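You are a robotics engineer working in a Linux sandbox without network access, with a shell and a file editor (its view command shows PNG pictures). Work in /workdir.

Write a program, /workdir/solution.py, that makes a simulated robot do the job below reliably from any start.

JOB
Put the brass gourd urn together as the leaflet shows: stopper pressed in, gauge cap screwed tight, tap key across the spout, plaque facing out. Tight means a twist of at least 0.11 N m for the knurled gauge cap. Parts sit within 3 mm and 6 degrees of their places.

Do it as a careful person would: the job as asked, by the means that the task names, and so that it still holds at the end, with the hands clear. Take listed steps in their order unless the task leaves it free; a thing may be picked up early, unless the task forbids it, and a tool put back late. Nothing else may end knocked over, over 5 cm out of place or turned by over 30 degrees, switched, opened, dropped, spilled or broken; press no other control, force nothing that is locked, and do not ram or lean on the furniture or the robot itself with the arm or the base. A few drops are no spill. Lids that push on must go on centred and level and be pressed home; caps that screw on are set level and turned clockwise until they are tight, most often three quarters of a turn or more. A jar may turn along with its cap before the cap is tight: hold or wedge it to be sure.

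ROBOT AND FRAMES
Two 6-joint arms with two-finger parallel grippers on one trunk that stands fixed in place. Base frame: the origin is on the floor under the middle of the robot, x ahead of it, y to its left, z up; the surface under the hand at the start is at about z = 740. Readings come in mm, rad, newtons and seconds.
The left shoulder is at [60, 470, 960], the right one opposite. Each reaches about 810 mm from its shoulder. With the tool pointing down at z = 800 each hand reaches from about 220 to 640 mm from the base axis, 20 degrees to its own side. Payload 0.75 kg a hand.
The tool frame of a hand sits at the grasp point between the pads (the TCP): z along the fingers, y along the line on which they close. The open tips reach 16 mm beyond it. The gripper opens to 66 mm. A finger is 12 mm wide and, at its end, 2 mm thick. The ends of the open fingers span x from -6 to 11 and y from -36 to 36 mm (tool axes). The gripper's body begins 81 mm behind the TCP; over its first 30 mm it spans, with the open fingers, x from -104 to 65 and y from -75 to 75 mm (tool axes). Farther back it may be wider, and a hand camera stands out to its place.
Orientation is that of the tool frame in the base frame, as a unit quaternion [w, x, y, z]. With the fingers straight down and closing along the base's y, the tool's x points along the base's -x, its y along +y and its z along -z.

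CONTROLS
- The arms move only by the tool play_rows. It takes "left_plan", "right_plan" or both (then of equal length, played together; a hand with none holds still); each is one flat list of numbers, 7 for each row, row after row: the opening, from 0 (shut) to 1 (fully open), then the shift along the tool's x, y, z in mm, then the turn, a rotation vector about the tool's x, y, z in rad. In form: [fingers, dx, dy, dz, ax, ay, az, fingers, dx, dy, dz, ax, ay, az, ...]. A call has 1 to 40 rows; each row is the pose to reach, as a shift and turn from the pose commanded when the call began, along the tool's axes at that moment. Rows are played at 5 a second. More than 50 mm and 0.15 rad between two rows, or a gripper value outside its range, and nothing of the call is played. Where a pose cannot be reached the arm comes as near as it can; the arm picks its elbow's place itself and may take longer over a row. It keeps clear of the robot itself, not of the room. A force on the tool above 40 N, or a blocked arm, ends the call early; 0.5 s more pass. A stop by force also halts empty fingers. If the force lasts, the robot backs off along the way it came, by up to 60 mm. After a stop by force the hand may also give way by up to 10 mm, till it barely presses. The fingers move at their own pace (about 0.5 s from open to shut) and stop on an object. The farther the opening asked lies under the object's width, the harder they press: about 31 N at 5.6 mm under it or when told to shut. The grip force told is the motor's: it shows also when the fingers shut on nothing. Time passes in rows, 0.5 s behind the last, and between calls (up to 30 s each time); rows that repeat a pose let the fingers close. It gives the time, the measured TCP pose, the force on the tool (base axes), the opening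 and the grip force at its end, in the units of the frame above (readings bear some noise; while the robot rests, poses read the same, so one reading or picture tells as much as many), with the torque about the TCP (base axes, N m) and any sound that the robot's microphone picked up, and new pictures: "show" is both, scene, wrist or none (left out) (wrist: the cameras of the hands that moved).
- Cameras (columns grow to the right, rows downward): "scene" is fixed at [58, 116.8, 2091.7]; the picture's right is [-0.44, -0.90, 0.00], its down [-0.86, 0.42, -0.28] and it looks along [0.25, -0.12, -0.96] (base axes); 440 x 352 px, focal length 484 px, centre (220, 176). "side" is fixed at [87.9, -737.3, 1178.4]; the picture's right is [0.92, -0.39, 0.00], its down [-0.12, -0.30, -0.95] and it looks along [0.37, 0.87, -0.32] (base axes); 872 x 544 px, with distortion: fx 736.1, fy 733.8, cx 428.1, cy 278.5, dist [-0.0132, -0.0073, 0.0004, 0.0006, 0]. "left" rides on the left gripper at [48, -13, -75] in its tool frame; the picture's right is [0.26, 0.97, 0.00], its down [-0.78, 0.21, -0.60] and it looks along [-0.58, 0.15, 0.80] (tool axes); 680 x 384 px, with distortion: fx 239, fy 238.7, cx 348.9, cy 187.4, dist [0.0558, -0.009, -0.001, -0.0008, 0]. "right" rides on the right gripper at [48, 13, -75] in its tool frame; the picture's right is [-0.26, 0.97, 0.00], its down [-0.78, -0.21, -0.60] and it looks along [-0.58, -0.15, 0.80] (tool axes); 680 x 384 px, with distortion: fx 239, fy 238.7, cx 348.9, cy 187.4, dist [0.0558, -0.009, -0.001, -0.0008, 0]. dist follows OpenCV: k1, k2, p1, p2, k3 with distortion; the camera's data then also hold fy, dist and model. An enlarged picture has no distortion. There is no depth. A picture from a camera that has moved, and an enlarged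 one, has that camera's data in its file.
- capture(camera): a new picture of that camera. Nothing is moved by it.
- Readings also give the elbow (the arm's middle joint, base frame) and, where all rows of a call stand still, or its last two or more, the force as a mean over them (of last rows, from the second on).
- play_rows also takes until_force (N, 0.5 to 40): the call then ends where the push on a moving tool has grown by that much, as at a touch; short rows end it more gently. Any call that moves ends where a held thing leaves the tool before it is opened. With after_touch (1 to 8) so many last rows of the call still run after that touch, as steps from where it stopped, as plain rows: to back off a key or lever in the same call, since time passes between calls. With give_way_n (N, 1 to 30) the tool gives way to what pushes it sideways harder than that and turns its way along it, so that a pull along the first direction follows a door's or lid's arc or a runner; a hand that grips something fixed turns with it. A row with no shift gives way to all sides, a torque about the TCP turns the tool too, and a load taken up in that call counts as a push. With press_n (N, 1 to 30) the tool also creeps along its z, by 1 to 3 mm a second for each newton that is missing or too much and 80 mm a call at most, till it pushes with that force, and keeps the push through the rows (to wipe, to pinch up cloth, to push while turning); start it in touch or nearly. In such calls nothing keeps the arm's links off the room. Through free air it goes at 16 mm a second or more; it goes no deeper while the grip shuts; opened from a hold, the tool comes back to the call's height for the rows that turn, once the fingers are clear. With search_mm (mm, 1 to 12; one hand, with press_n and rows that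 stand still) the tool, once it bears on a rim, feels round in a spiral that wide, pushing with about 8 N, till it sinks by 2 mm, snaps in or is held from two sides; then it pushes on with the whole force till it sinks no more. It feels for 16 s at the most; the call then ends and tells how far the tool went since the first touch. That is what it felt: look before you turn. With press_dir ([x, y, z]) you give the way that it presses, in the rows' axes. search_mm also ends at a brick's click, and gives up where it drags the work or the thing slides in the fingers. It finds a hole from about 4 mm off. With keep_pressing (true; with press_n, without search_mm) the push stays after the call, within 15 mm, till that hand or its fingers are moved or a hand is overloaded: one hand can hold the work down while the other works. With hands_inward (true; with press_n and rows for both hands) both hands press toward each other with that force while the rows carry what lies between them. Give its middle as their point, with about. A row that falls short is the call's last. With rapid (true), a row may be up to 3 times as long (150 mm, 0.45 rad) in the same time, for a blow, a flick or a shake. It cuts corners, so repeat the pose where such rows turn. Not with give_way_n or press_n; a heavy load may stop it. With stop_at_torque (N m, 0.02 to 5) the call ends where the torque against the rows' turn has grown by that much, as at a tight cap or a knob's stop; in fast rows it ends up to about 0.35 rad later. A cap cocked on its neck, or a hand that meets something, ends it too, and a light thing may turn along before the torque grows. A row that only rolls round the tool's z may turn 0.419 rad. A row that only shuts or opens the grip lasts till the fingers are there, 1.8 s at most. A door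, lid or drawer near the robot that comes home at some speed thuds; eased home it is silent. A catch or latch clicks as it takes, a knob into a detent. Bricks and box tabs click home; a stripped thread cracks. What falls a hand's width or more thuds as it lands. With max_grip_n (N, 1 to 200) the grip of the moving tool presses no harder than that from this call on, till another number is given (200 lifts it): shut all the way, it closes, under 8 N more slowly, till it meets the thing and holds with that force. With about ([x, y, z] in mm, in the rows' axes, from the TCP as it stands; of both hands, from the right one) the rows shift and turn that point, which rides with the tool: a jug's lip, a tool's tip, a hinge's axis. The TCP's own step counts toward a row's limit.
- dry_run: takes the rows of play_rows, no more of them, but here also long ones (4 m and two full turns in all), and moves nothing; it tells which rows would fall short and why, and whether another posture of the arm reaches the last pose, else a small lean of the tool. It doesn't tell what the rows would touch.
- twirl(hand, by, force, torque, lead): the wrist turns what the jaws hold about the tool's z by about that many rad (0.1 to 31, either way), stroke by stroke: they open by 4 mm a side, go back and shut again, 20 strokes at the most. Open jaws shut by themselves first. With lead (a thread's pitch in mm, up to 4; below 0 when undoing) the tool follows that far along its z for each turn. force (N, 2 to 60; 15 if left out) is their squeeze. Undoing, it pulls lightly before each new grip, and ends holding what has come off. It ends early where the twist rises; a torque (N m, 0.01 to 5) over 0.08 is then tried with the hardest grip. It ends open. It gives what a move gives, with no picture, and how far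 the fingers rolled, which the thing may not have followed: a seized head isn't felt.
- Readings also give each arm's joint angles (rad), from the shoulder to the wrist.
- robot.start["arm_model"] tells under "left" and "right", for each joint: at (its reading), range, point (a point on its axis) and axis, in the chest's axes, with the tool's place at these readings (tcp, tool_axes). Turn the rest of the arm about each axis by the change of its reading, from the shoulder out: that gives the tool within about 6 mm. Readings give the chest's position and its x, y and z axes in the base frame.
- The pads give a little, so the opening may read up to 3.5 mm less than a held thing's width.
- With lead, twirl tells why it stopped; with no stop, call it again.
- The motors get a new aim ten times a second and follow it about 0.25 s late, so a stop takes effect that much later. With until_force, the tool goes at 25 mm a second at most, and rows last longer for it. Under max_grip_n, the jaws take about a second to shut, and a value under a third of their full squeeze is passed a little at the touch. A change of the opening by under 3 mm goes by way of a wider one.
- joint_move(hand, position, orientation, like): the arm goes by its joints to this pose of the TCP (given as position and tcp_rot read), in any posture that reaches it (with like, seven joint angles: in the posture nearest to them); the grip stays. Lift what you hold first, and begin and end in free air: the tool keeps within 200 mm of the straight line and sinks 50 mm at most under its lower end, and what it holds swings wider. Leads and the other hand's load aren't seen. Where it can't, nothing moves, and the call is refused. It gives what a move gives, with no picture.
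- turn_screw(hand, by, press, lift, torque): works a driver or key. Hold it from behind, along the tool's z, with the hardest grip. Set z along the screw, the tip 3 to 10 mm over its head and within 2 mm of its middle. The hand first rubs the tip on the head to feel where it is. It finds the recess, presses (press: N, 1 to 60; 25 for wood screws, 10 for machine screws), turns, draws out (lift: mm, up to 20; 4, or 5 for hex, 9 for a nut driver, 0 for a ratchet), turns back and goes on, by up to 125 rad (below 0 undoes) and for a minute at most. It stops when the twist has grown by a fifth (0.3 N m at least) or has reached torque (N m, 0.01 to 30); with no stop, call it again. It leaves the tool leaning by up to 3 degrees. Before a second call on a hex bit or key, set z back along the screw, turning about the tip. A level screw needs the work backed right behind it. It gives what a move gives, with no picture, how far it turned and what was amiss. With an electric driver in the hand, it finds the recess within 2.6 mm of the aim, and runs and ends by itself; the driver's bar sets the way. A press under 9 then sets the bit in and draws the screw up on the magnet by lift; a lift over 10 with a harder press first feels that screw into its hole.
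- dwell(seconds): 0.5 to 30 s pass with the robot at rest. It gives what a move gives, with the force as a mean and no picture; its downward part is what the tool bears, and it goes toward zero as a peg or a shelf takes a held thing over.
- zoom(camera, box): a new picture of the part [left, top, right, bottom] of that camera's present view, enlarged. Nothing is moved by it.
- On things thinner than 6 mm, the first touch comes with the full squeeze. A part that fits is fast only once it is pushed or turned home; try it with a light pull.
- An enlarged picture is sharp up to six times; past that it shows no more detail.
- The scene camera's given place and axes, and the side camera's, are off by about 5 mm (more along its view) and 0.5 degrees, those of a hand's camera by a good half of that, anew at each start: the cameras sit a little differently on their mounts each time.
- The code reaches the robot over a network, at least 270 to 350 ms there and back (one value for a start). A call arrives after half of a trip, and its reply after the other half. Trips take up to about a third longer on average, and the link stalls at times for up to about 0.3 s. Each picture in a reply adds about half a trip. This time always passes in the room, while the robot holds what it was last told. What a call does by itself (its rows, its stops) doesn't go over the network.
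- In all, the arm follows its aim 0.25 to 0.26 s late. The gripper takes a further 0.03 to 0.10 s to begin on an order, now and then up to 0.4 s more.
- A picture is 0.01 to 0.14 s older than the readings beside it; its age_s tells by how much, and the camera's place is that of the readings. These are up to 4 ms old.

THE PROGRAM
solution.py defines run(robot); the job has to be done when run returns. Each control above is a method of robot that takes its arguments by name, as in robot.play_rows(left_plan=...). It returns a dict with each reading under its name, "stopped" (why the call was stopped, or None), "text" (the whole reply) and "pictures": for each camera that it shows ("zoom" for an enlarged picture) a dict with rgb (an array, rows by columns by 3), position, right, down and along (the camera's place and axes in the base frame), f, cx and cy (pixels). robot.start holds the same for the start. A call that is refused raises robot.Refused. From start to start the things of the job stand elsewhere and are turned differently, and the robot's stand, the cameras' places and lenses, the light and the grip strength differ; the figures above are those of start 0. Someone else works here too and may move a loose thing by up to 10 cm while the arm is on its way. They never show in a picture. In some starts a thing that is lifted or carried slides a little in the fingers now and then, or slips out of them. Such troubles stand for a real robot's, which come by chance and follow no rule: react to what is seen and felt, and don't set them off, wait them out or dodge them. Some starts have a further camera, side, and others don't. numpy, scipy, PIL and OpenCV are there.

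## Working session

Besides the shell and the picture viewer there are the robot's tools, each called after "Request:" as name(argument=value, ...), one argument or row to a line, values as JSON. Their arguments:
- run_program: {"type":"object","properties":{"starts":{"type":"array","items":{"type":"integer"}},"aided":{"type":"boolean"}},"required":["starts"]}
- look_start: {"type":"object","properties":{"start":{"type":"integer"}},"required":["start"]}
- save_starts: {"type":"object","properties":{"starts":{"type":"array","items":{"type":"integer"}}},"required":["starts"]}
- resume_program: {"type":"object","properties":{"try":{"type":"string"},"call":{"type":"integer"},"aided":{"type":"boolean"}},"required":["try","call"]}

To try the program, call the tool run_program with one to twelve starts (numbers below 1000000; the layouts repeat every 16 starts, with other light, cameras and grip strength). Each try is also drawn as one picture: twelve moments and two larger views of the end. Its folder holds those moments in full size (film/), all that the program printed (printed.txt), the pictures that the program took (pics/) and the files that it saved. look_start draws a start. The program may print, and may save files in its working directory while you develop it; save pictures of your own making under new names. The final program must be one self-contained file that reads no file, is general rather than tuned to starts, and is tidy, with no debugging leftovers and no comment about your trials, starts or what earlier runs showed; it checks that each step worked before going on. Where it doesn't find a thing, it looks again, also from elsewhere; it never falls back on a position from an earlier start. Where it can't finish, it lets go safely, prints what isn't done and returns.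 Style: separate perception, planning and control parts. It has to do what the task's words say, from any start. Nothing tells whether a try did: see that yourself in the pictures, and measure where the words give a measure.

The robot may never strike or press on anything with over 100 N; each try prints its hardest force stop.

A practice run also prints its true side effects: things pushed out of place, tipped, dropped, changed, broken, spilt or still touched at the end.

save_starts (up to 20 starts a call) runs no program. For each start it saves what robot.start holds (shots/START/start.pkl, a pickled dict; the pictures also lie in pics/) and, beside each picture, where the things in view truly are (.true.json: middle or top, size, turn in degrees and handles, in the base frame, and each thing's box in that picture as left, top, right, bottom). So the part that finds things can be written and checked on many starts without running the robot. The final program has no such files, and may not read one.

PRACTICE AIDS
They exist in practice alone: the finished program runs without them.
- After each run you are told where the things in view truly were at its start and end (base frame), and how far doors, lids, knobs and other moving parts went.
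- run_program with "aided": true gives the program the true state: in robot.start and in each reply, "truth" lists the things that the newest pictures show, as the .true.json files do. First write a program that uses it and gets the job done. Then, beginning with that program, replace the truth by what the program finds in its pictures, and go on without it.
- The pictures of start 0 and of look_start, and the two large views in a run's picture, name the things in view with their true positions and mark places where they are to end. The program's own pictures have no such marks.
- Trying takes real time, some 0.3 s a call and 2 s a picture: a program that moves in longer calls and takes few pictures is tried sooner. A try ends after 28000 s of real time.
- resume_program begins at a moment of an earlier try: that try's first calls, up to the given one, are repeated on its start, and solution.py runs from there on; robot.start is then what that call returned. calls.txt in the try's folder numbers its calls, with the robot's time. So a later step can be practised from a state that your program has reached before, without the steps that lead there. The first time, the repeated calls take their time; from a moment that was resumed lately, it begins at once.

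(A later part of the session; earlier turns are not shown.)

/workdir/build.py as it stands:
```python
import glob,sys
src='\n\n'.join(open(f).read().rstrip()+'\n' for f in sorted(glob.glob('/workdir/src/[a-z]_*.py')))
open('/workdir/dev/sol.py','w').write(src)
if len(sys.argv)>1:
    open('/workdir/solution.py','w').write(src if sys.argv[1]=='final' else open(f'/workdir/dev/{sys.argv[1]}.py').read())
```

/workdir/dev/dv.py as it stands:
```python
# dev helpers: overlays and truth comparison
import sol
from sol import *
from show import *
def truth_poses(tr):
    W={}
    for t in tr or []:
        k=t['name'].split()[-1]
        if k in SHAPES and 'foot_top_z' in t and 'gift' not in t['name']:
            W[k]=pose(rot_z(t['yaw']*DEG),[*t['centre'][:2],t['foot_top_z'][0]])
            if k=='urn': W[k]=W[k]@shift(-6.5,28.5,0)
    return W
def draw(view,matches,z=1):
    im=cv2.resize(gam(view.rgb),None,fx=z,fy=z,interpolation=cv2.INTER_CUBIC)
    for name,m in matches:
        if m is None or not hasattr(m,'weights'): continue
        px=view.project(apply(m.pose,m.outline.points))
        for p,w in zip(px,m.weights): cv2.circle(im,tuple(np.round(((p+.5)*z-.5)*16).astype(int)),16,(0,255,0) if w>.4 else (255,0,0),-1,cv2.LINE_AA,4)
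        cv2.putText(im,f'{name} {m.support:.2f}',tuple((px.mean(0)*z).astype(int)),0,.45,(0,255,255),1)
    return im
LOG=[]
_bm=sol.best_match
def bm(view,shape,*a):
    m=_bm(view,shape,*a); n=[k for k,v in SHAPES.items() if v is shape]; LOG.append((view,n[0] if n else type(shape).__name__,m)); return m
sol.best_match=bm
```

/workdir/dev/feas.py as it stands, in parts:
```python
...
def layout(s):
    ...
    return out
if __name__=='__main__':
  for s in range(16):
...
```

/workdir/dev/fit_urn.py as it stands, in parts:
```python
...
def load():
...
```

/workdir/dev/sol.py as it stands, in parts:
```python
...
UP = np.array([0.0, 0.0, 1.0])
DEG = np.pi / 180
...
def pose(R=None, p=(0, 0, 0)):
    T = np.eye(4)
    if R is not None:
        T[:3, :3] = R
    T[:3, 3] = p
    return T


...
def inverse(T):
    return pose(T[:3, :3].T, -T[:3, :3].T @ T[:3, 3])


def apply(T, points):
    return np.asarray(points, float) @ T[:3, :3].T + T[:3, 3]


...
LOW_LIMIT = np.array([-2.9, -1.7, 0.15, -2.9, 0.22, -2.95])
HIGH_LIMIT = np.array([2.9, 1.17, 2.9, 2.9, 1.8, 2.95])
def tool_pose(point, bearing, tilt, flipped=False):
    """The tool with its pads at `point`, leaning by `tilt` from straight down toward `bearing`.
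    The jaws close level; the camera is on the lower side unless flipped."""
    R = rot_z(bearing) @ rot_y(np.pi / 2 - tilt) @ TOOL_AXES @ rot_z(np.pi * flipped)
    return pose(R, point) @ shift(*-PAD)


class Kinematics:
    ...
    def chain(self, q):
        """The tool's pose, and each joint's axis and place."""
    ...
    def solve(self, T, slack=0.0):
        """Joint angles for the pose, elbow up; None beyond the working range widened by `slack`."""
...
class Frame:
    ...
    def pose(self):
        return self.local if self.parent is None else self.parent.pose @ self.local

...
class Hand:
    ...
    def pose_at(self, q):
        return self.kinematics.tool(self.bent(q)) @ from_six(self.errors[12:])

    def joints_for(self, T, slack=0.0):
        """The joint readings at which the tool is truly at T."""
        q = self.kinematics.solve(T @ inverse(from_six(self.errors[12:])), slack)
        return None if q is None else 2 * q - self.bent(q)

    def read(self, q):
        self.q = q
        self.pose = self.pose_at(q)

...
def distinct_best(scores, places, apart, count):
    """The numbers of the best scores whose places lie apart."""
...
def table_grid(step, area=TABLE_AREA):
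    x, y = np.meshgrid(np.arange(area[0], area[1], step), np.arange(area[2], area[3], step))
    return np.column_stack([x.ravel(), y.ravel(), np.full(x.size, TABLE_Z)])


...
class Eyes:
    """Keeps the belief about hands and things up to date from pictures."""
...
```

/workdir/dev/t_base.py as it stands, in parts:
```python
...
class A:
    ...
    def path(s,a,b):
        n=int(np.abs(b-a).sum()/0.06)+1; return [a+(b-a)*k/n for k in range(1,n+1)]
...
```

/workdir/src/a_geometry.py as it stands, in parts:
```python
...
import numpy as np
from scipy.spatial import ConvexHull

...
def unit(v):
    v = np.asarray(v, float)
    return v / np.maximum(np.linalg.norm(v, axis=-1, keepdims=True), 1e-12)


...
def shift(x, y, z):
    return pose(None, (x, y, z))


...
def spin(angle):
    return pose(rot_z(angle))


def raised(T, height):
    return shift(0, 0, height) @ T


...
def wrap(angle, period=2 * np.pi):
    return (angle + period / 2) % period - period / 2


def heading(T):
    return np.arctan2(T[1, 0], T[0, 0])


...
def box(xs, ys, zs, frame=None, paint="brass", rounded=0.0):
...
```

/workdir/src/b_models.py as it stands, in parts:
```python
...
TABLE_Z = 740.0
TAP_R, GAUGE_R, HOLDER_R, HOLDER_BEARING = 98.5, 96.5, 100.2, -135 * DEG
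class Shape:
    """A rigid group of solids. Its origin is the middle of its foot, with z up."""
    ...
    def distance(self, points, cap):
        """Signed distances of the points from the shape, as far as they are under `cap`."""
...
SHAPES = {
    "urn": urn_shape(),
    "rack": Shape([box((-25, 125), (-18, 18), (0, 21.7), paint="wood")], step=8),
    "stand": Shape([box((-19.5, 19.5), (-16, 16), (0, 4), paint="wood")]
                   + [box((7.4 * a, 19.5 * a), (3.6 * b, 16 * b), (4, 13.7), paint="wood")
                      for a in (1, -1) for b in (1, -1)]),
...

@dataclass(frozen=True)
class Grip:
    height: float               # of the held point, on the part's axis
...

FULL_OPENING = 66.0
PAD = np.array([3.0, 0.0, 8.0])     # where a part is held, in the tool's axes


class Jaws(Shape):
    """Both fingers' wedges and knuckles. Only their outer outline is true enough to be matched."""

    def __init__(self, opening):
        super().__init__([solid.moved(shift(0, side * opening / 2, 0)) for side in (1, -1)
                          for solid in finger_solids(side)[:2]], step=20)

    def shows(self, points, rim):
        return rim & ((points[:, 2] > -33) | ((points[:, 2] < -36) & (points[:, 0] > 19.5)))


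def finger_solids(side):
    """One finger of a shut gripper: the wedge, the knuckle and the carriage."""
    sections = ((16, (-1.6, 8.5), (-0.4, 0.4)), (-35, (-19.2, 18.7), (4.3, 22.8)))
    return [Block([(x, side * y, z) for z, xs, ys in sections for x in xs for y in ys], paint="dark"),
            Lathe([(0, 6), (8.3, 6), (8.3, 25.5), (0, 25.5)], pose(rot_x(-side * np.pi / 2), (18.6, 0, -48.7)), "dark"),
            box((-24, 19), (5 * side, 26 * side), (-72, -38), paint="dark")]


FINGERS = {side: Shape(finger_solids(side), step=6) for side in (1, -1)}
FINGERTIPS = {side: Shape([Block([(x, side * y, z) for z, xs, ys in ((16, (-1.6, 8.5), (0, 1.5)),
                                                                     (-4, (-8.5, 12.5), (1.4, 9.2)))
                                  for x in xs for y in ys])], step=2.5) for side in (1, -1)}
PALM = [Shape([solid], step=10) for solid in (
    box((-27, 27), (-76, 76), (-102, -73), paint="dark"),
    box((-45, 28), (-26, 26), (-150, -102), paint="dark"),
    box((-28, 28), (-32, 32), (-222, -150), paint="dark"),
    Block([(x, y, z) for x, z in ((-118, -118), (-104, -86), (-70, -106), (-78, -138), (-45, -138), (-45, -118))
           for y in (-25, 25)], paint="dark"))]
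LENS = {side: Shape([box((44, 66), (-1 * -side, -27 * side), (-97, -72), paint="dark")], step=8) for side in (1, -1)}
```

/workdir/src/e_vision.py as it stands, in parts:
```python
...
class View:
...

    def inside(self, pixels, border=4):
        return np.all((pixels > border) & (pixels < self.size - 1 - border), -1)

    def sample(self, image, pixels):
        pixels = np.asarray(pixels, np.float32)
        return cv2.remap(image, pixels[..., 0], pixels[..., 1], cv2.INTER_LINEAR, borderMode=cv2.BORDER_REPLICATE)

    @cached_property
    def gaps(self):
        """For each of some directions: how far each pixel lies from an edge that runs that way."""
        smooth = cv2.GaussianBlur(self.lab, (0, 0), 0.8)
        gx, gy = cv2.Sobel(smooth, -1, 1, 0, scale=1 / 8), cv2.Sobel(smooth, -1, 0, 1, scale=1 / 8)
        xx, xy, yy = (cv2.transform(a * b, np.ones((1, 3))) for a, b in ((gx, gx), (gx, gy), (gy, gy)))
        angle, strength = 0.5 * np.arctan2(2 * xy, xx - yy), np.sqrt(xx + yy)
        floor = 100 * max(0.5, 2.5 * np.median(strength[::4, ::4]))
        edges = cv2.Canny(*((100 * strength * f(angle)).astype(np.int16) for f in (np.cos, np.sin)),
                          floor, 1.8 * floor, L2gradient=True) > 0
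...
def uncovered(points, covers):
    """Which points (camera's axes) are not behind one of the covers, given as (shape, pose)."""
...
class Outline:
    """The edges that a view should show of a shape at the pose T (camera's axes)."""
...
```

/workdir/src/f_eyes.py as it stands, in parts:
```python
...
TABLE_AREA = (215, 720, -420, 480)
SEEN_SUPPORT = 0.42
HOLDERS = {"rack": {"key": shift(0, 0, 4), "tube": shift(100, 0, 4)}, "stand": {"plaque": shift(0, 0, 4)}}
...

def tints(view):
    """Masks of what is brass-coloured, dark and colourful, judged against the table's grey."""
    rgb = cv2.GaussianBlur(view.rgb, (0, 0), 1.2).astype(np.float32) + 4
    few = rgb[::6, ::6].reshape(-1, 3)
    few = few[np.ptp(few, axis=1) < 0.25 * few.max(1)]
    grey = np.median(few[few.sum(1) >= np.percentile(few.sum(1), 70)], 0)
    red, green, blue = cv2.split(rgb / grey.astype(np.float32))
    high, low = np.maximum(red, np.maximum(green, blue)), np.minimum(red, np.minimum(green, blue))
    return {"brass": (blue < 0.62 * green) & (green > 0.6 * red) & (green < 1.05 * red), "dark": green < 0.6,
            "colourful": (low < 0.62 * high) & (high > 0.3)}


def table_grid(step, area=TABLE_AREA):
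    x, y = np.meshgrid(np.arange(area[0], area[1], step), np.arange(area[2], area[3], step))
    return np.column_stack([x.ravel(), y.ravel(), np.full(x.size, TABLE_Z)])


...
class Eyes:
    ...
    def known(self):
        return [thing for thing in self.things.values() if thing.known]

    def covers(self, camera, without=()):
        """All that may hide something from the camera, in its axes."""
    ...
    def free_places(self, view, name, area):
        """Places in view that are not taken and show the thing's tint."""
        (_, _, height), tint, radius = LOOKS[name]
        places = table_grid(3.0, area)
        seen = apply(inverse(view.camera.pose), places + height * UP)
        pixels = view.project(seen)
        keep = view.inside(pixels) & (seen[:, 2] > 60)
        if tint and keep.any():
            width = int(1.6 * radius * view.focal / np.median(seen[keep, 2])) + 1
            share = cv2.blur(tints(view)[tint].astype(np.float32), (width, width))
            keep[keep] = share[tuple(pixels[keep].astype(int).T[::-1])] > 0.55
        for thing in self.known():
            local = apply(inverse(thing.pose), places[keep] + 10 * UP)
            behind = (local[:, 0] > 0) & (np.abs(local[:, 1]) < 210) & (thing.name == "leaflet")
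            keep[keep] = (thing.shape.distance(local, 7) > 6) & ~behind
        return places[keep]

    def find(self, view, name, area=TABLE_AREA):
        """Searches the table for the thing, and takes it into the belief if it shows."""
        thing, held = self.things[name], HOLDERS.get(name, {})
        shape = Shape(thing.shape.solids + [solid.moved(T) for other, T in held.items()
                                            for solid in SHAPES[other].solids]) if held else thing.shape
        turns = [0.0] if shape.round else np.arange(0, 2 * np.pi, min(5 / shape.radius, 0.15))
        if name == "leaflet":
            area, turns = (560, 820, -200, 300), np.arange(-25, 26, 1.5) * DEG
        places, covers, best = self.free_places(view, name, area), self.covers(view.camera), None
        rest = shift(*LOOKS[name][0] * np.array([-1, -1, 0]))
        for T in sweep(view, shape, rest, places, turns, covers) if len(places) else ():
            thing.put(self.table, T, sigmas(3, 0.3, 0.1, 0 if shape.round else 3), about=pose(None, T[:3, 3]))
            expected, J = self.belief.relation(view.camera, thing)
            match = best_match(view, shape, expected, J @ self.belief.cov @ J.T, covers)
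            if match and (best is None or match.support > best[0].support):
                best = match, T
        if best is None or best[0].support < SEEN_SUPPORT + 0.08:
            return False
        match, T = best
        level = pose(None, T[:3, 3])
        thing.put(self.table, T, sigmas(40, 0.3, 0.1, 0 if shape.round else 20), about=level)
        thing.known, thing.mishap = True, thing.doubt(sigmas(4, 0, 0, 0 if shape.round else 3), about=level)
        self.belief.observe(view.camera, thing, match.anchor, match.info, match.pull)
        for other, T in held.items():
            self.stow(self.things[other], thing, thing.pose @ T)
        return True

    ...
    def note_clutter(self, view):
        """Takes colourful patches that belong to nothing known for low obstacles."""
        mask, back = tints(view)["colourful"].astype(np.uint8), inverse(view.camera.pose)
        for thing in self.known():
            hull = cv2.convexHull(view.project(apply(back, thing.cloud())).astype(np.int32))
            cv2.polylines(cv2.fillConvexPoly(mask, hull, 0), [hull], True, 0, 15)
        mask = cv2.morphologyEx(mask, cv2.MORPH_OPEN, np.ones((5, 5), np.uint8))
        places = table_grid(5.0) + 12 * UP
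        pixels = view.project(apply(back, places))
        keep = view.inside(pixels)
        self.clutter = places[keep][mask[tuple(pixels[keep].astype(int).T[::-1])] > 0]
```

View /tmp/m.png

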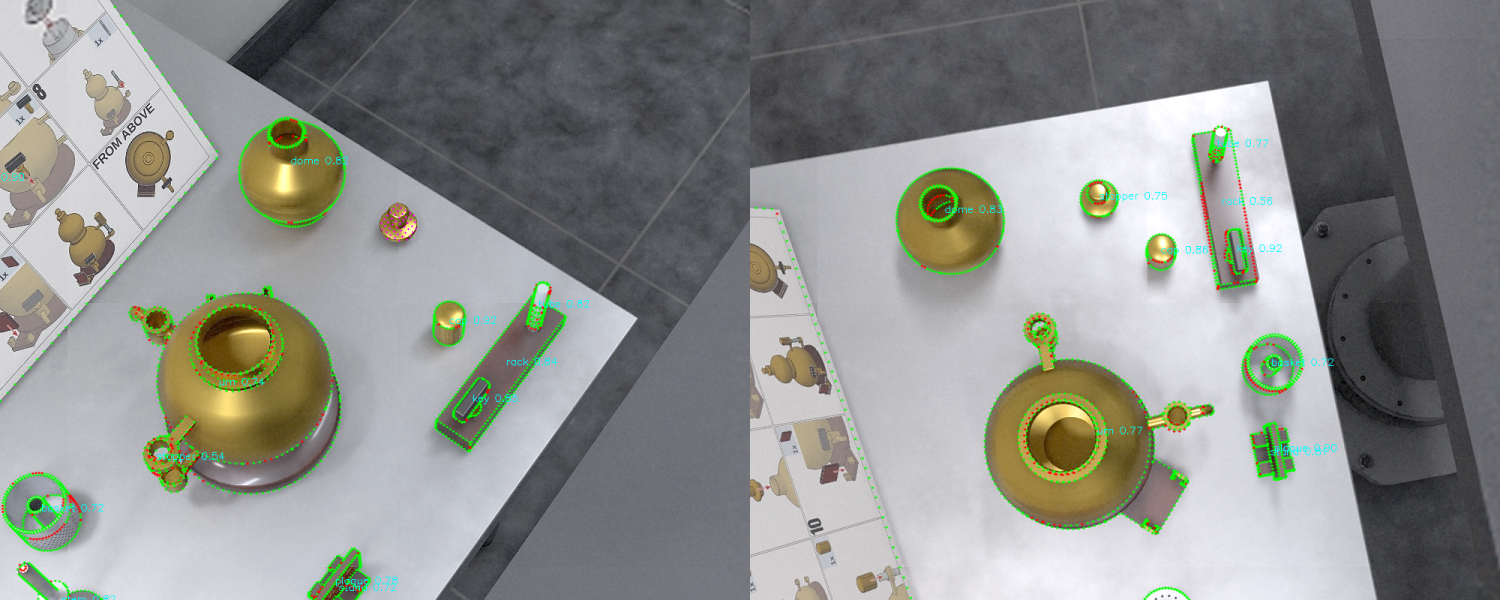

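```bash
cd /workdir && python - <<'E'
p='/workdir/src/f_eyes.py'; s=open(p).read()
s=s.replace('''            share = cv2.blur(tints(view)[tint].astype(np.float32), (width, width))
            keep[keep] = share[tuple(pixels[keep].astype(int).T[::-1])] > 0.55
''','''            share = cv2.blur(view.tints[tint].astype(np.float32), (width, width))
            share = cv2.dilate(share, np.ones((int(12 * view.focal / np.median(seen[keep, 2])) + 1,) * 2))
            keep[keep] = share[tuple(pixels[keep].astype(int).T[::-1])] > (0.75 if radius > 20 else 0.4)
''')
s=s.replace('''        for thing in self.known():
            local = apply(inverse(thing.pose), places[keep] + 10 * UP)''','''        keep[keep] = uncovered(seen[keep], self.covers(view.camera))
        for thing in self.known():
            local = apply(inverse(thing.pose), places[keep] + 10 * UP)''')
s=s.replace('''            if match and (best is None or match.support > best[0].support):
                best = match, T
        if best is None or best[0].support < SEEN_SUPPORT + 0.08:
            return False
        match, T = best
''','''            if match:
                shown = match.outline.count / Outline(view, shape, match.pose).count
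                rated.append((match.support * min(shown + 0.2, 1), match, T))
        rating, match, T = max(rated, key=lambda entry: entry[0])
        if rating < FOUND_SUPPORT:
            return False
''')
s=s.replace("places, covers, best = self.free_places(view, name, area), self.covers(view.camera), None","places, covers, rated = self.free_places(view, name, area), self.covers(view.camera), [(0, None, None)]")
s=s.replace("SEEN_SUPPORT = 0.42","SEEN_SUPPORT, FOUND_SUPPORT = 0.42, 0.52")
a=s.index("def tints(view)"); b=s.index("def table_grid")
t=s[a:b]; s=s[:a]+s[b:]
s=s.replace('tints(view)["colourful"]','view.tints["colourful"]')
open(p,'w').write(s)
p='/workdir/src/e_vision.py'; s=open(p).read()
t=t.rstrip().replace("def tints(view)","@cached_property\ndef tints(self)").replace("view.","self.")
t='\n'.join('    '+l for l in t.split('\n'))+'\n\n'
s=s.replace("    @cached_property\n    def gaps",t+"    @cached_property\n    def gaps")
open(p,'w').write(s)
E
python build.py; cd dev; python tv2.py ../runs/018_start{1,4,9,11,12,14} ../runs/011_start{0,5,7} | grep leaflet | sed -E 's/ \[[^]]*\]//g; s/ 0\.[0-9]s//g'
```

```text
leaflet .73/.73/.70 1 1.0s| urn .74 0 2.3s| dome .84| rack .80 -90 5.1s| stand .73/.72 90 1.7s| basket .78| disc .63/.43/.34| stem .82| stopper .68| cap .95| key .85 -91| tube .70| plaque .77 90| 
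leaflet .91/.88/.88 -1| urn .71 -90| dome .82| rack .81/.22 -90 3.1s| stand .71/.71/.26 90 1.2s| basket .69| disc .84/.65| stem .76| stopper .73/.32/.28| cap .84| key .73 -90| tube .86| plaque .74 89| 
leaflet .90/.90/.70 5| urn .75 -172 1.4s| dome .85| rack .87/.64 -90 3.7s| stand .70/.70/.41 90 1.4s| basket .81/.52| disc .81/.66/.39| stem .83| stopper .70/.57/.35| cap .88/.50| key .87 -91| tube .84| plaque .82 90| 
leaflet .91/.77/.76 -4| urn .72 180| dome .81| rack .76/.60/.37 -90 5.3s| stand .83/.83/.25 90 1.7s| basket .75/.45| disc .83/.62/.38| stem .81| stopper .66/.39| cap .89/.74| key .78 -90| tube .83| plaque .86 89| 
leaflet .82/.65/.60 11| urn .77/.50 -87 1.4s| dome .83| rack .81/.64 -90 4.3s| stand .81/.81 90 1.4s| basket .73/.55| disc .83/.61/.45| stem .88| stopper .75/.40/.32| cap .86/.00| key .91 -91| tube .77| plaque .90 90| 
leaflet .90/.70/.70 3| urn .74 91| dome .82| rack .84/.65 -90 3.8s| stand .72/.72/.19 -90 1.5s| basket .72/.37| disc .85/.58/.40| stem .82| stopper .70| cap .92| key .85 -89| tube .81| plaque .78 -90| 
leaflet .92/.91/.67 7| urn .72 176 1.6s| dome .84| rack .81/.61 -90 3.7s| stand .77/.77/.61 90 1.4s| basket .77/.56/.47| disc .82/.70/.39| stem .82| stopper .63/.37| cap .61| key .74 -90| tube .87| plaque .82 90| 
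leaflet .92/.69/.69 7 1.0s| urn .73 -84 1.6s| dome .78| rack .82/.54/.42 -90 4.2s| stand .76/.76/.76 90 1.4s| basket .78| disc .78/.68/.32| stem .80| stopper .71| cap .86| key .81 -90| tube .87| plaque .81 90| 
leaflet .89/.69/.67 -4| urn .70 -96 1.0s| dome .82| rack .74/.59/.59 -90 5.7s| stand .85/.85/.40 -90 1.8s| basket .75/.75/.48| disc .83/.63/.38| stem .81| stopper .71/.40/.36| cap .92| key .81 -90| tube .83| plaque .89 -89| 
```

```bash
cd /workdir
cd dev && cat > /tmp/w.py <<'E'
import sys; sys.path.insert(0,'/workdir/dev')
from sol import *
np.set_printoptions(suppress=True,precision=2,linewidth=200)
K=Kinematics((60,470,960))
for p in ((230,400,1130),(250,400,1050),(280,420,1000),(280,420,1050),(300,450,1000),(300,450,950)):
    for tilt in (30,40,50):
        d=np.array([490,10])-p[:2]; T=tool_pose(p,np.arctan2(d[1],d[0]),tilt*DEG); q=K.solve(T)
        C=T@pose(np.array([[.26,.97,0],[-.78,.21,-.6],[-.58,.15,.8]]).T,(48,-13,-75))
        P=apply(inverse(C),[(490,10,740),(490,10,1040),(300,100,740),(500,-200,740)]); uv=P[:,:2]/P[:,2:]*239+(349,187)
        print(p,tilt,q,uv.round().ravel(), None if q is None else K.chain(q)[2][2].round())
E
python /tmp/w.py; python - <<'E'
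import pickle
s=pickle.load(open('/workdir/shots/0/start.pkl','rb'))
print([ (j['range']) for j in s['arm_model']['left']['joints']] if 'joints' in s['arm_model']['left'] else s['arm_model']['left'])
E
```

```text
(230, 400, 1130) 30 [ 0.12 -0.78  2.03 -0.46  1.64  1.01] [330. 119. 309. 222. 292.  51. 291. 145.] [-108.  449. 1215.]
(230, 400, 1130) 40 [ 0.38 -0.84  2.12 -0.68  1.66  1.23] [339.  79. 316. 187. 298.   1. 298. 105.] [-109.  402. 1205.]
(230, 400, 1130) 50 [ 0.63 -0.87  2.22 -0.89  1.75  1.43] [349.  33. 324. 153. 303. -62. 306.  62.] [ -93.  358. 1200.]
(250, 400, 1050) 30 [ 0.12 -0.75  2.29 -0.48  1.39  1.17] [326. 141. 302. 257. 279.  76. 287. 164.] [-101.  451. 1220.]
(250, 400, 1050) 40 [ 0.33 -0.79  2.37 -0.69  1.42  1.41] [334. 103. 309. 221. 284.  32. 295. 126.] [-102.  414. 1213.]
(250, 400, 1050) 50 [ 0.54 -0.8   2.46 -0.88  1.5   1.63] [343.  62. 317. 186. 288. -22. 302.  86.] [ -89.  381. 1212.]
(280, 420, 1000) 30 [ 0.23 -0.58  2.36 -0.53  1.27  1.46] [322. 158. 297. 283. 265.  98. 288. 180.] [ -52.  444. 1243.]
(280, 420, 1000) 40 [ 0.39 -0.58  2.43 -0.73  1.31  1.69] [330. 121. 305. 243. 270.  58. 296. 143.] [ -46.  426. 1244.]
(280, 420, 1000) 50 [ 0.54 -0.55  2.5  -0.89  1.38  1.91] [339.  82. 312. 207. 274.  11. 304. 104.] [ -30.  416. 1247.]
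(280, 420, 1050) 30 [ 0.23 -0.61  2.21 -0.51  1.42  1.37] [325. 141. 302. 258. 272.  79. 292. 167.] [ -58.  443. 1241.]
(280, 420, 1050) 40 [ 0.39 -0.62  2.28 -0.7   1.45  1.57] [334. 104. 309. 221. 277.  35. 300. 129.] [ -55.  422. 1239.]
(280, 420, 1050) 50 [ 0.54 -0.61  2.36 -0.87  1.51  1.76] [343.  62. 317. 186. 281. -18. 307.  88.] [ -44.  407. 1241.]
(300, 450, 1000) 30 [ 0.35 -0.45  2.28 -0.54  1.33  1.65] [321. 161. 296. 283. 261. 107. 292. 184.] [ -13.  443. 1256.]
(300, 450, 1000) 40 [ 0.49 -0.43  2.33 -0.71  1.37  1.85] [329. 125. 305. 243. 266.  67. 300. 147.] [  -3.  437. 1258.]
(300, 450, 1000) 50 [ 0.61 -0.38  2.38 -0.86  1.44  2.03] [338.  86. 312. 207. 270.  21. 308. 108.] [  14.  438. 1261.]
(300, 450, 950) 30 [ 0.35 -0.39  2.4  -0.58  1.16  1.76] [318. 178. 291. 309. 254. 128. 289. 198.] [   5.  450. 1260.]
(300, 450, 950) 40 [ 0.49 -0.35  2.45 -0.75  1.22  1.99] [325. 143. 300. 266. 259.  90. 297. 161.] [  20.  448. 1262.]
(300, 450, 950) 50 [ 0.61 -0.28  2.49 -0.89  1.31  2.19] [334. 105. 308. 228. 263.  49. 305. 123.] [  41.  456. 1265.]
{'at': [0.92468, 0.3824, 0.0, 1.31703, -0.00017, 1.46451, 0.92171], 'range': [[-3.05433, 3.05433], [-1.81514, 1.22173], [0.0, 0.0], [0.03491, 3.10669], [-3.05433, 3.05433], [-1.8326, 2.19911], [-3.05433, 3.05433]], 'point': [[60.0, 470.0, -48.0], [60.0, 470.0, 0.0], [60.0, 470.0, 0.0], [160.7, 336.5, 256.1], [280.1, 178.1, 230.5], [339.8, 98.9, 217.6], [338.4, 100.8, 112.9]], 'axis': [[0.0, 0.0, -1.0], [0.7985, 0.602, 0.0], [0.0, 0.0, 0.0], [0.7985, 0.602, 0.0], [-0.5971, 0.7919, 0.1283], [0.7985, 0.602, 0.0003], [0.0133, -0.018, 0.9998]], 'slides': [False, False, False, False, False, False, False], 'tcp': [337.2, 102.5, 17.9], 'tool_axes': [[-0.9999, 0.0022, 0.0125], [0.0024, 0.9998, 0.018], [-0.0125, 0.018, -0.9998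]]}
```

```bash
cd /workdir && python - <<'E'
p='/workdir/src/b_models.py'; s=open(p).read()
a=s.index("@dataclass(frozen=True)\nclass Grip"); b=s.index("FULL_OPENING = 66.0")
s=s[:a]+'''FULL_OPENING = 66.0
PAD = np.array([3.0, 0.0, 8.0])     # where a part is held, in the tool's axes
ANY_WAY = tuple(np.arange(36) * 10 * DEG)


@dataclass(frozen=True)
class Grip:
    height: float               # of the held point, on the part's axis
    width: float
    bearings: tuple = ANY_WAY   # ways the tool may point, in the part's axes; all leave the part looking alike

    @property
    def opening(self):
        return min(self.width + 16, FULL_OPENING)


@dataclass(frozen=True)
class Part:
    name: str
    seat: np.ndarray            # its finished pose, in the urn's axes
    mouths: tuple               # where it has to find its way: height above the seat, and in or over which thing
    grips: tuple
    mass: float
    drop: float = 0.0           # it is let go this far above the seat, where the fingers cannot follow


PARTS = {part.name: part for part in (      # in the leaflet's order
    Part("stem", shift(0, 0, 23), ((125, "urn"),), (Grip(150, 10),), 0.05),
    Part("basket", shift(0, 0, 107.8), ((80.2, "stem"), (40.2, "urn")), (Grip(51, 50),), 0.04, drop=3),
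    Part("disc", shift(0, 0, 162.8), ((25.2, "stem"),), (Grip(15, 22),), 0.03),
    Part("dome", shift(0, 0, 136), ((52, "urn"), (12, "urn")), (Grip(99, 33),), 0.15),
    Part("stopper", shift(0, 0, 230), ((10, "dome"),), (Grip(29, 18),), 0.03),
    Part("key", shift(0, -TAP_R, 40.8), ((24.7, "urn"),),
         (Grip(42, 12, (0, np.pi)), Grip(43, 40, (np.pi / 2, -np.pi / 2))), 0.03),
    Part("tube", shift(GAUGE_R, 0, 47), ((70.9, "urn"), (12.5, "urn")), (Grip(83, 12),), 0.02),
    Part("cap", shift(GAUGE_R, 0, 110), ((27, "tube"), (8, "urn")), (Grip(28, 27),), 0.03),
    Part("plaque", spin(HOLDER_BEARING) @ shift(HOLDER_R, 0, 10.9) @ spin(np.pi / 2), ((16.3, "urn"),),
         tuple(Grip(36, 50 if k % 2 else 6, (k * np.pi / 2,)) for k in range(4)), 0.02))}
NECK_GRIP = Grip(148, 60)
'''+s[b:].replace('''FULL_OPENING = 66.0
PAD = np.array([3.0, 0.0, 8.0])     # where a part is held, in the tool's axes
''','')
s=s.replace('''LENS = {side: Shape([box((44, 66), (-1 * -side, -27 * side), (-97, -72), paint="dark")], step=8) for side in (1, -1)}''','''LENS = {side: Shape([box((44, 66), (side, -27 * side), (-97, -72), paint="dark")], step=8) for side in (1, -1)}''')
open(p,'w').write(s)
E
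cat > src/g_planning.py <<'E'
# ======================================================================
# Planning: holds, strokes and routes that the arms reach and that touch nothing
# ======================================================================

TILTS = np.array([30, 22, 38, 14, 46, 6, 54, 62]) * DEG
PLATFORM_X, PLATFORM_Z = 175.0, 840.0
GOOD_ENOUGH = 0.55


def rest_pose(hand):
    """Out of the way and of the scene camera's sight, with the hand's camera facing the work."""
    return tool_pose((285, 430 * hand.side, 1030), -62 * DEG * hand.side, 34 * DEG)


def ease(q):
    """From 1 down to 0 as the joints near their limits, the straight wrist or the stretched elbow."""
    if q is None:
        return 0.0
    return min(np.min((q - LOW_LIMIT) / (0.3, 0.3, 0.75, 0.3, 0.3, 0.3)), np.min((HIGH_LIMIT - q) / 0.25), 1)


class Body:
    """A gripper, and what it holds, as points in the tool's axes; each point needs some room round it."""

    def __init__(self, hand, opening, held=None):
        pieces = hand.pieces(opening) + [(FINGERTIPS[side], shift(0, side * opening / 2, 0)) for side in (1, -1)]
        if held:
            pieces.append((held.shape, held.local))
        self.points = np.vstack([apply(T, shape.cloud) for shape, T in pieces])
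        self.padding = 0.025 * np.linalg.norm(self.points - PAD, axis=1)


class Room:
    """What a hand has to keep clear of, with the things at the given poses."""

    def __init__(self, eyes, hand, poses, without=()):
        self.bodies = [(SHAPES[name], T, 0) for name, T in poses.items() if name not in without]
        for other in eyes.hands.values():
            if other is not hand:
                T = rest_pose(other)
                self.bodies += [(shape, T @ place, 15) for shape, place in other.pieces()]
        self.centres = np.array([apply(T, shape.centre) for shape, T, _ in self.bodies])
        self.radii = np.array([shape.radius + extra for shape, _, extra in self.bodies])
        self.clutter = cKDTree(eyes.clutter[:, :2]) if len(eyes.clutter) else None

    def clearance(self, body, T, cap):
        """How far the body, with the tool at T, stays from everything; `cap` at the most."""
        points = apply(T, body.points)
        low, high, reach = points.min(0), points.max(0), cap + 6
        gaps = np.minimum(points[:, 2] - TABLE_Z, np.maximum(points[:, 0] - PLATFORM_X, points[:, 2] - PLATFORM_Z))
        apart = np.linalg.norm(self.centres - np.clip(self.centres, low, high), axis=1) - self.radii
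        for number in np.flatnonzero(apart < reach):
            shape, place, extra = self.bodies[number]
            gaps = np.minimum(gaps, shape.distance(apply(inverse(place), points), reach + extra) - extra)
        above = points[:, 2] - TABLE_Z - 20
        near = above < reach
        if self.clutter and near.any():
            beside = self.clutter.query(points[near, :2], distance_upper_bound=reach + 5)[0] - 5
            gaps[near] = np.minimum(gaps[near], np.maximum(beside, above[near]))
        return min((gaps - body.padding).min(), cap)


@dataclass(frozen=True)
class Hold:
    quality: float
    hand: Hand = None
    grip: Grip = None
    grasp: np.ndarray = None    # the tool in the part's axes
    turn: float = 0.0           # for a stroke: how far the hand swings round the part's axis


class Planner:
    def __init__(self, eyes):
        self.eyes = eyes

    def poses(self):
        return {thing.name: thing.pose for thing in self.eyes.known()}

    # ---------------------------------------------------------------- holds

    @staticmethod
    def reach(hand, T, rise):
        """How easily the arm goes straight up and down between T and `rise` above it."""
        low = hand.kinematics.solve(T)
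        high = None if low is None else hand.kinematics.solve(raised(T, rise))
        if high is None or np.abs(high - low).max() > 0.012 * rise + 0.3:
            return 0.0
        return min(ease(low), ease(high) + 0.15, ease(hand.kinematics.solve(raised(T, rise / 2))))

    @staticmethod
    def leeway(room, body, T, rise):
        """How freely the gripper goes straight up and down there, from 1 down to 0."""
        least = 1.0
        for height in (0, 8, 20, 35, 55, 80, 110):
            if height < rise and least > 0:
                least = min(least, room.clearance(body, raised(T, height), 5) / 5)
        return least

    def best_of(self, hand, room, body, tools, rise, floor=0.0):
        """The quality and number of the best of the tool poses, if it beats `floor`."""
        reach = np.array([self.reach(hand, T, rise) for T in tools])
        best = floor, None
        for number in np.argsort(-reach):
            if reach[number] <= best[0]:
                break
            worth = min(reach[number], 0.1 * reach[number] + 0.9 * self.leeway(room, body, tools[number], rise))
            best = max(best, (worth, number), key=lambda entry: entry[0])
        return best

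    def transfer(self, part, source, target, before, after, flips=(False,)):
        """The best hold for taking the part from `source`, among the things `before`, to `target`."""
        best, rise = Hold(0.1), part.mouths[0][0] + 12
        for hand in self.eyes.hands.values():
            rooms = [Room(self.eyes, hand, poses, [part.name]) for poses in (before, after)]
            for grip in part.grips:
                body = Body(hand, grip.opening)
                for tilt, flipped in itertools.product(TILTS, flips):
                    merit = 1 - abs(tilt - 28 * DEG) * 0.5 - 0.2 * flipped
                    if merit <= best.quality:
                        continue
                    grasps = [tool_pose((0, 0, grip.height), bearing, tilt, flipped) for bearing in grip.bearings]
                    floor = best.quality / merit
                    put, way = self.best_of(hand, rooms[1], body, [target @ G for G in grasps], rise, floor)
                    if way is not None:
                        take, way = self.best_of(hand, rooms[0], body, [source @ G for G in grasps], 40, floor)
                    if way is not None:
                        best = Hold(merit * min(put, take), hand, grip, grasps[way])
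        return best if best.hand else Hold(0.0)

    def setting(self, hand, thing, grip, target, rise):
        """The turn about its axis with which the held thing is best set down at `target`."""
        turns = np.subtract(grip.bearings, grip.bearings[0])
        tools = [target @ spin(turn) @ inverse(thing.local) for turn in turns]
        room = Room(self.eyes, hand, self.poses(), [thing.name])
        way = self.best_of(hand, room, Body(hand, grip.opening), tools, rise, floor=0.03)[1]
        return None if way is None else turns[way]

    def stroke(self, name, grip, poses, wanted, hands=None):
        """The hold with which a hand turns the thing farthest, up to the angle `wanted`."""
        best, step = Hold(0.0), np.sign(wanted) * 10 * DEG
        bearings = np.arange(36) * step - heading(poses[name])
        for hand in hands or self.eyes.hands.values():
            room, body = Room(self.eyes, hand, poses, [name]), Body(hand, grip.opening)
            for tilt in TILTS[:5]:
                grasps = [tool_pose((0, 0, grip.height), bearing, tilt) for bearing in bearings]
                worth = np.array([self.reach(hand, poses[name] @ G, 25) for G in grasps])
                for k in np.flatnonzero(worth > 0.35):
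                    worth[k] = min(worth[k], self.leeway(room, body, poses[name] @ grasps[k], 25))
                for first, count in itertools.product(range(36), range(1, int(np.ceil(wanted / step)) + 1)):
                    least, turn = np.roll(worth, -first)[:count + 1].min(), min(count * abs(step), abs(wanted))
                    if least > 0.35 and turn * (1 + 0.3 * least) > best.quality:
                        best = Hold(turn * (1 + 0.3 * least), hand, grip, grasps[first], np.sign(wanted) * turn)
        return best

    # ---------------------------------------------------------------- the urn's turn, and free places

    def workability(self, urn, floor):
        """How well the parts round the urn's belly can be fitted if it stands so."""
        now, least = self.poses(), 1.0
        poses = {**now, "urn": urn}
        for part in PARTS.values():
            seat = urn @ part.seat
            if part.seat[:2, 3].any() and least > floor:
                direct = self.transfer(part, now[part.name], seat, {**poses, "urn": now["urn"]}, poses).quality
                relayed = 0.8 * self.transfer(part, seat, seat, poses, poses).quality if direct < GOOD_ENOUGH else 0
                least = min(least, max(direct, relayed))
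            poses[part.name] = seat
        if least > floor:
            least = min(least, abs(self.stroke("cap", PARTS["cap"].grips[0], poses, -90 * DEG).turn) / (80 * DEG))
        return least

    def in_the_way(self, turn):
        """The things that the urn would sweep against in turning so far."""
        poses, urn = self.poses(), SHAPES["urn"]
        steps = [inverse(poses["urn"] @ spin(angle)) for angle in np.linspace(0, turn, int(abs(turn) / 0.08) + 2)[1:]]
        return [name for name, T in poses.items() if name != "urn" and self.eyes.things[name].parent.parent is None
                and min(urn.distance(apply(back @ T, SHAPES[name].cloud), 10).min() for back in steps) < 7]

    def urn_turn(self):
        """The angle by which the urn has to be turned on the spot; 0 if all can be reached as it stands."""
        urn = self.eyes.things["urn"].pose
        best, best_turn = self.workability(urn, 0), 0.0
        facing = wrap(-np.pi / 2 - heading(urn))       # this turn brings the tap toward the robot
        for extra in np.array([0, 12, -12, 24, -24, 40, -40, 60, -60, 80]) * DEG:
            if best >= GOOD_ENOUGH:
                break
            worth = self.workability(urn @ spin(facing + extra), best + 0.08)
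            if worth > best + 0.08:
                best, best_turn = worth, wrap(facing + extra)
        if best_turn == 0:
            return 0.0
        ways = best_turn, best_turn - np.sign(best_turn) * 2 * np.pi
        return min(ways, key=lambda turn: abs(turn) + sum(3 if name in PARTS else 30 for name in self.in_the_way(turn)))

    def free_spots(self, name, keep_off=0.0):
        """Upright poses on the table with room all round, the roomiest first."""
        poses, places = self.poses(), table_grid(25, (280, 560, -200, 260))
        room = np.linalg.norm(places - poses["urn"][:3, 3], axis=1) - keep_off
        for other, T in poses.items():
            if other != name:
                room = np.minimum(room, cKDTree(apply(T, SHAPES[other].cloud)[:, :2]).query(places[:, :2])[0])
        if len(self.eyes.clutter):
            room = np.minimum(room, cKDTree(self.eyes.clutter[:, :2]).query(places[:, :2])[0])
        room -= SHAPES[name].high[:2].max() + 12
        return [pose(None, places[k]) for k in distinct_best(np.sqrt(np.maximum(room, 0)), places, 45, 12)]

    # ---------------------------------------------------------------- routes

    def route(self, hand, goal, held=None):
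        """Joint stations from where the hand is to the pose `goal`, or None."""
        room = Room(self.eyes, hand, self.poses(), [held.name] if held else ())
        body, ends = Body(hand, hand.opening, held), (hand.pose, goal)
        floors = [min(room.clearance(body, T, 20), 20) - 1.5 for T in ends]
        last = hand.joints_for(goal, slack=0.12)
        if last is None:
            return None

        def clear(q, to, margin):
            moved = np.linalg.norm(apply(hand.pose_at(to), body.points[::40]) - apply(hand.pose_at(q), body.points[::40]),
                                   axis=1).max()
            for part in np.linspace(0, 1, int(moved / 14) + 2)[1:]:
                T = hand.pose_at(q + part * (to - q))
                needed = min(margin, *(floor + 0.12 * np.linalg.norm((T - end)[:3, 3]) for floor, end in zip(floors, ends)))
                if room.clearance(body, T, margin) < needed:
                    return False
            return True

        def ladder(T, q, margin):
            """Ways up and back from one end of the route."""
            back = unit(np.append((hand.kinematics.shoulder - T[:3, 3])[:2], 0))
            ways = [[q]]
            for lift, away in ((30, 0), (30, 0), (40, 0), (40, 0), (40, 20), (40, 20), (40, 20), (40, 20)):
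                for draw in (away, 40):
                    above = shift(*(lift * UP + draw * back)) @ T
                    step = hand.joints_for(above, slack=0.05)
                    if step is not None and np.abs(step - ways[-1][-1]).max() < 1 and clear(ways[-1][-1], step, margin):
                        T = above
                        ways.append(ways[-1] + [step])
                        break
                else:
                    break
            return ways

        resting = hand.kinematics.solve(rest_pose(hand))
        high = hand.kinematics.solve(raised(rest_pose(hand), 130))
        for margin in (20, 9):
            if clear(hand.q, last, margin):
                return [last]
            ups, downs = ladder(hand.pose, hand.q, margin), ladder(goal, last, margin)
            pairs = sorted(itertools.product(ups, downs), key=lambda pair: len(pair[0]) + len(pair[1]))
            for up, down in pairs[1:]:
                if clear(up[-1], down[-1], margin):
                    return up[1:] + down[::-1]
            for via in (resting, high):
                up, down = ([way for way in ways if clear(way[-1], via, margin)][:1] for ways in (ups, downs))
                if up and down:
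                    return up[0][1:] + [via] + down[0][::-1]
        return None
E
sed -i 's/^from scipy.spatial import ConvexHull/from scipy.spatial import ConvexHull, cKDTree/' src/a_geometry.py; python build.py
cat > dev/tp1.py <<'E'
from dv import *
from feas import layout
import time
np.set_printoptions(suppress=True,precision=1,linewidth=200)
def world(s):
    class R: start=pickle.load(open(f'/workdir/shots/{s}/start.pkl','rb'))
    E=Eyes(R); W=layout(s)
    W['leaflet']=shift(W['urn'][0,3]+185,W['urn'][1,3],740)
    for n,T in W.items(): E.things[n].put(E.table,T,np.zeros(6)); E.things[n].known=True
    for h in E.hands.values(): h.read(h.kinematics.solve(rest_pose(h)))
    return E,W
def tag(h,T):
    if not h.hand: return 'NONE'
    G=T@h.grasp; return f"{h.hand.name[0]}{h.quality:.2f}/t{np.arccos(-h.grasp[2,2])/DEG:.0f}/w{h.grip.width}".replace('0.','.')
if __name__=='__main__':
  for s in map(int,sys.argv[1:]):
    E,W=world(s); P=Planner(E)
    if len(W)<13: print(s,'missing',set(SHAPES)-set(W)); continue
    t=time.time(); w0=P.workability(W['urn'],0); turn=P.urn_turn(); line=f"L{s} yaw {heading(W['urn'])/DEG:.0f} w {w0:.2f} turn {turn/DEG:.0f} {time.time()-t:.0f}s "
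    if turn: k=P.stroke('urn',NECK_GRIP,P.poses(),turn); line+=f"{P.in_the_way(turn)} stroke {k.turn/DEG:.0f} "
    W['urn']=W['urn']@spin(turn); t=time.time()
    for n,p in PARTS.items():
        h=P.transfer(p,W[n],raised(W['urn']@p.seat,p.drop),W,W); line+=f"{n[:3]} {tag(h,W[n])} "; W[n]=W['urn']@p.seat
    k=P.stroke('cap',PARTS['cap'].grips[0],W,-150*DEG); print(line,f'arc {k.turn/DEG:.0f} {time.time()-t:.0f}s',flush=True)
E
cd dev; (python tp1.py 0 1 2 3 4 5 6 7 > /tmp/a.txt &  python tp1.py 8 9 10 11 12 13 14 15 > /tmp/b.txt; wait); cat /tmp/a.txt /tmp/b.txt
```

```text
L0 yaw 176 w 0.00 turn 118 4s [] stroke 110 ste l.91/t38/w10 bas l.78/t30/w50 dis l.94/t30/w22 dom r.91/t38/w33 sto r.91/t38/w18 key r.98/t30/w40 tub r.95/t22/w12 cap r.98/t30/w27 pla NONE  arc -80 1s
L1 yaw 0 w 0.00 turn -102 3s [] stroke -102 ste l.91/t38/w10 bas l.78/t30/w50 dis l.94/t30/w22 dom r.84/t46/w33 sto l.94/t30/w18 key l.50/t62/w12 tub r.95/t22/w12 cap r.98/t30/w27 pla l.64/t54/w50  arc -110 1s
L2 yaw -63 w 0.62 turn 0 1s ste l.98/t30/w10 bas l.78/t30/w50 dis l.94/t22/w22 dom r.84/t46/w33 sto l.98/t30/w18 key r.98/t30/w40 tub r.93/t30/w12 cap r.98/t30/w27 pla NONE  arc -50 1s
L3 yaw -93 w 0.32 turn 15 3s [] stroke 15 ste r.98/t30/w10 bas l.73/t38/w50 dis l.87/t38/w22 dom r.98/t30/w33 sto r.98/t30/w18 key r.98/t30/w40 tub r.95/t22/w12 cap r.98/t30/w27 pla NONE  arc -110 1s
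L4 yaw -90 w 0.00 turn 24 6s [] stroke 24 ste l.98/t30/w10 bas l.78/t30/w50 dis l.94/t22/w22 dom r.91/t38/w33 sto r.91/t38/w18 key r.98/t30/w40 tub r.95/t22/w12 cap NONE pla NONE  arc -80 1s
L5 yaw -84 w 0.41 turn 18 3s [] stroke 18 ste l.81/t46/w10 bas l.72/t38/w50 dis l.87/t38/w22 dom r.91/t38/w33 sto r.91/t38/w18 key r.98/t30/w40 tub r.94/t22/w12 cap r.98/t30/w27 pla l.86/t38/w50  arc -60 1s
L6 yaw -74 w 0.57 turn 0 1s ste l.98/t30/w10 bas l.78/t30/w50 dis l.94/t22/w22 dom r.78/t46/w33 sto r.79/t46/w18 key r.98/t30/w40 tub r.93/t30/w12 cap r.98/t30/w27 pla l.57/t54/w50  arc -60 1s
L7 yaw -96 w 0.42 turn 30 2s [] stroke 30 ste l.77/t54/w10 bas l.71/t54/w50 dis r.87/t38/w22 dom r.84/t46/w33 sto r.84/t46/w18 key r.98/t30/w40 tub r.93/t30/w12 cap r.97/t30/w27 pla l.77/t38/w50  arc -50 1s
L8 yaw -81 w 0.47 turn 15 4s [] stroke 15 ste l.91/t38/w10 bas l.78/t30/w50 dis l.94/t30/w22 dom r.98/t30/w33 sto r.98/t30/w18 key r.98/t30/w40 tub r.95/t22/w12 cap r.98/t30/w27 pla NONE  arc -90 1s
L9 yaw -172 w 0.00 turn 70 2s [] stroke 70 ste l.98/t30/w10 bas l.78/t30/w50 dis l.94/t22/w22 dom r.62/t62/w33 sto l.98/t30/w18 key l.98/t30/w40 tub r.93/t30/w12 cap r.98/t30/w27 pla l.43/t46/w50  arc -90 1s
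L10 yaw -90 w 0.33 turn 12 3s [] stroke 12 ste r.83/t46/w10 bas r.78/t30/w50 dis r.94/t30/w22 dom r.98/t30/w33 sto r.43/t38/w18 key r.98/t30/w40 tub r.95/t22/w12 cap r.98/t30/w27 pla NONE  arc -110 1s
L11 yaw 180 w 0.00 turn 114 4s [] stroke 114 ste l.91/t38/w10 bas l.78/t30/w50 dis l.94/t30/w22 dom r.98/t30/w33 sto r.98/t30/w18 key r.98/t30/w40 tub r.95/t22/w12 cap r.98/t30/w27 pla NONE  arc -90 1s
L12 yaw -87 w 0.00 turn -15 3s [] stroke -15 ste l.98/t30/w10 bas l.81/t14/w50 dis l.94/t22/w22 dom NONE sto r.55/t62/w18 key l.94/t30/w40 tub l.93/t30/w12 cap r.95/t30/w27 pla l.72/t54/w50  arc -100 1s
L13 yaw -93 w 0.00 turn 27 4s [] stroke 27 ste l.98/t30/w10 bas l.78/t30/w50 dis l.94/t22/w22 dom r.95/t30/w33 sto NONE key r.98/t30/w40 tub r.95/t22/w12 cap r.98/t30/w27 pla NONE  arc -90 1s
L14 yaw 91 w 0.00 turn -157 4s [] stroke -157 ste l.98/t30/w10 bas l.80/t14/w50 dis l.94/t22/w22 dom r.91/t38/w33 sto r.91/t38/w18 key r.98/t30/w40 tub r.95/t22/w12 cap r.98/t30/w27 pla NONE  arc -90 1s
L15 yaw -91 w 0.11 turn -11 3s [] stroke -11 ste l.97/t30/w10 bas l.78/t30/w50 dis l.94/t22/w22 dom r.69/t62/w33 sto r.70/t62/w18 key l.98/t30/w40 tub r.93/t30/w12 cap r.98/t30/w27 pla l.75/t54/w50  arc -100 1s
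```

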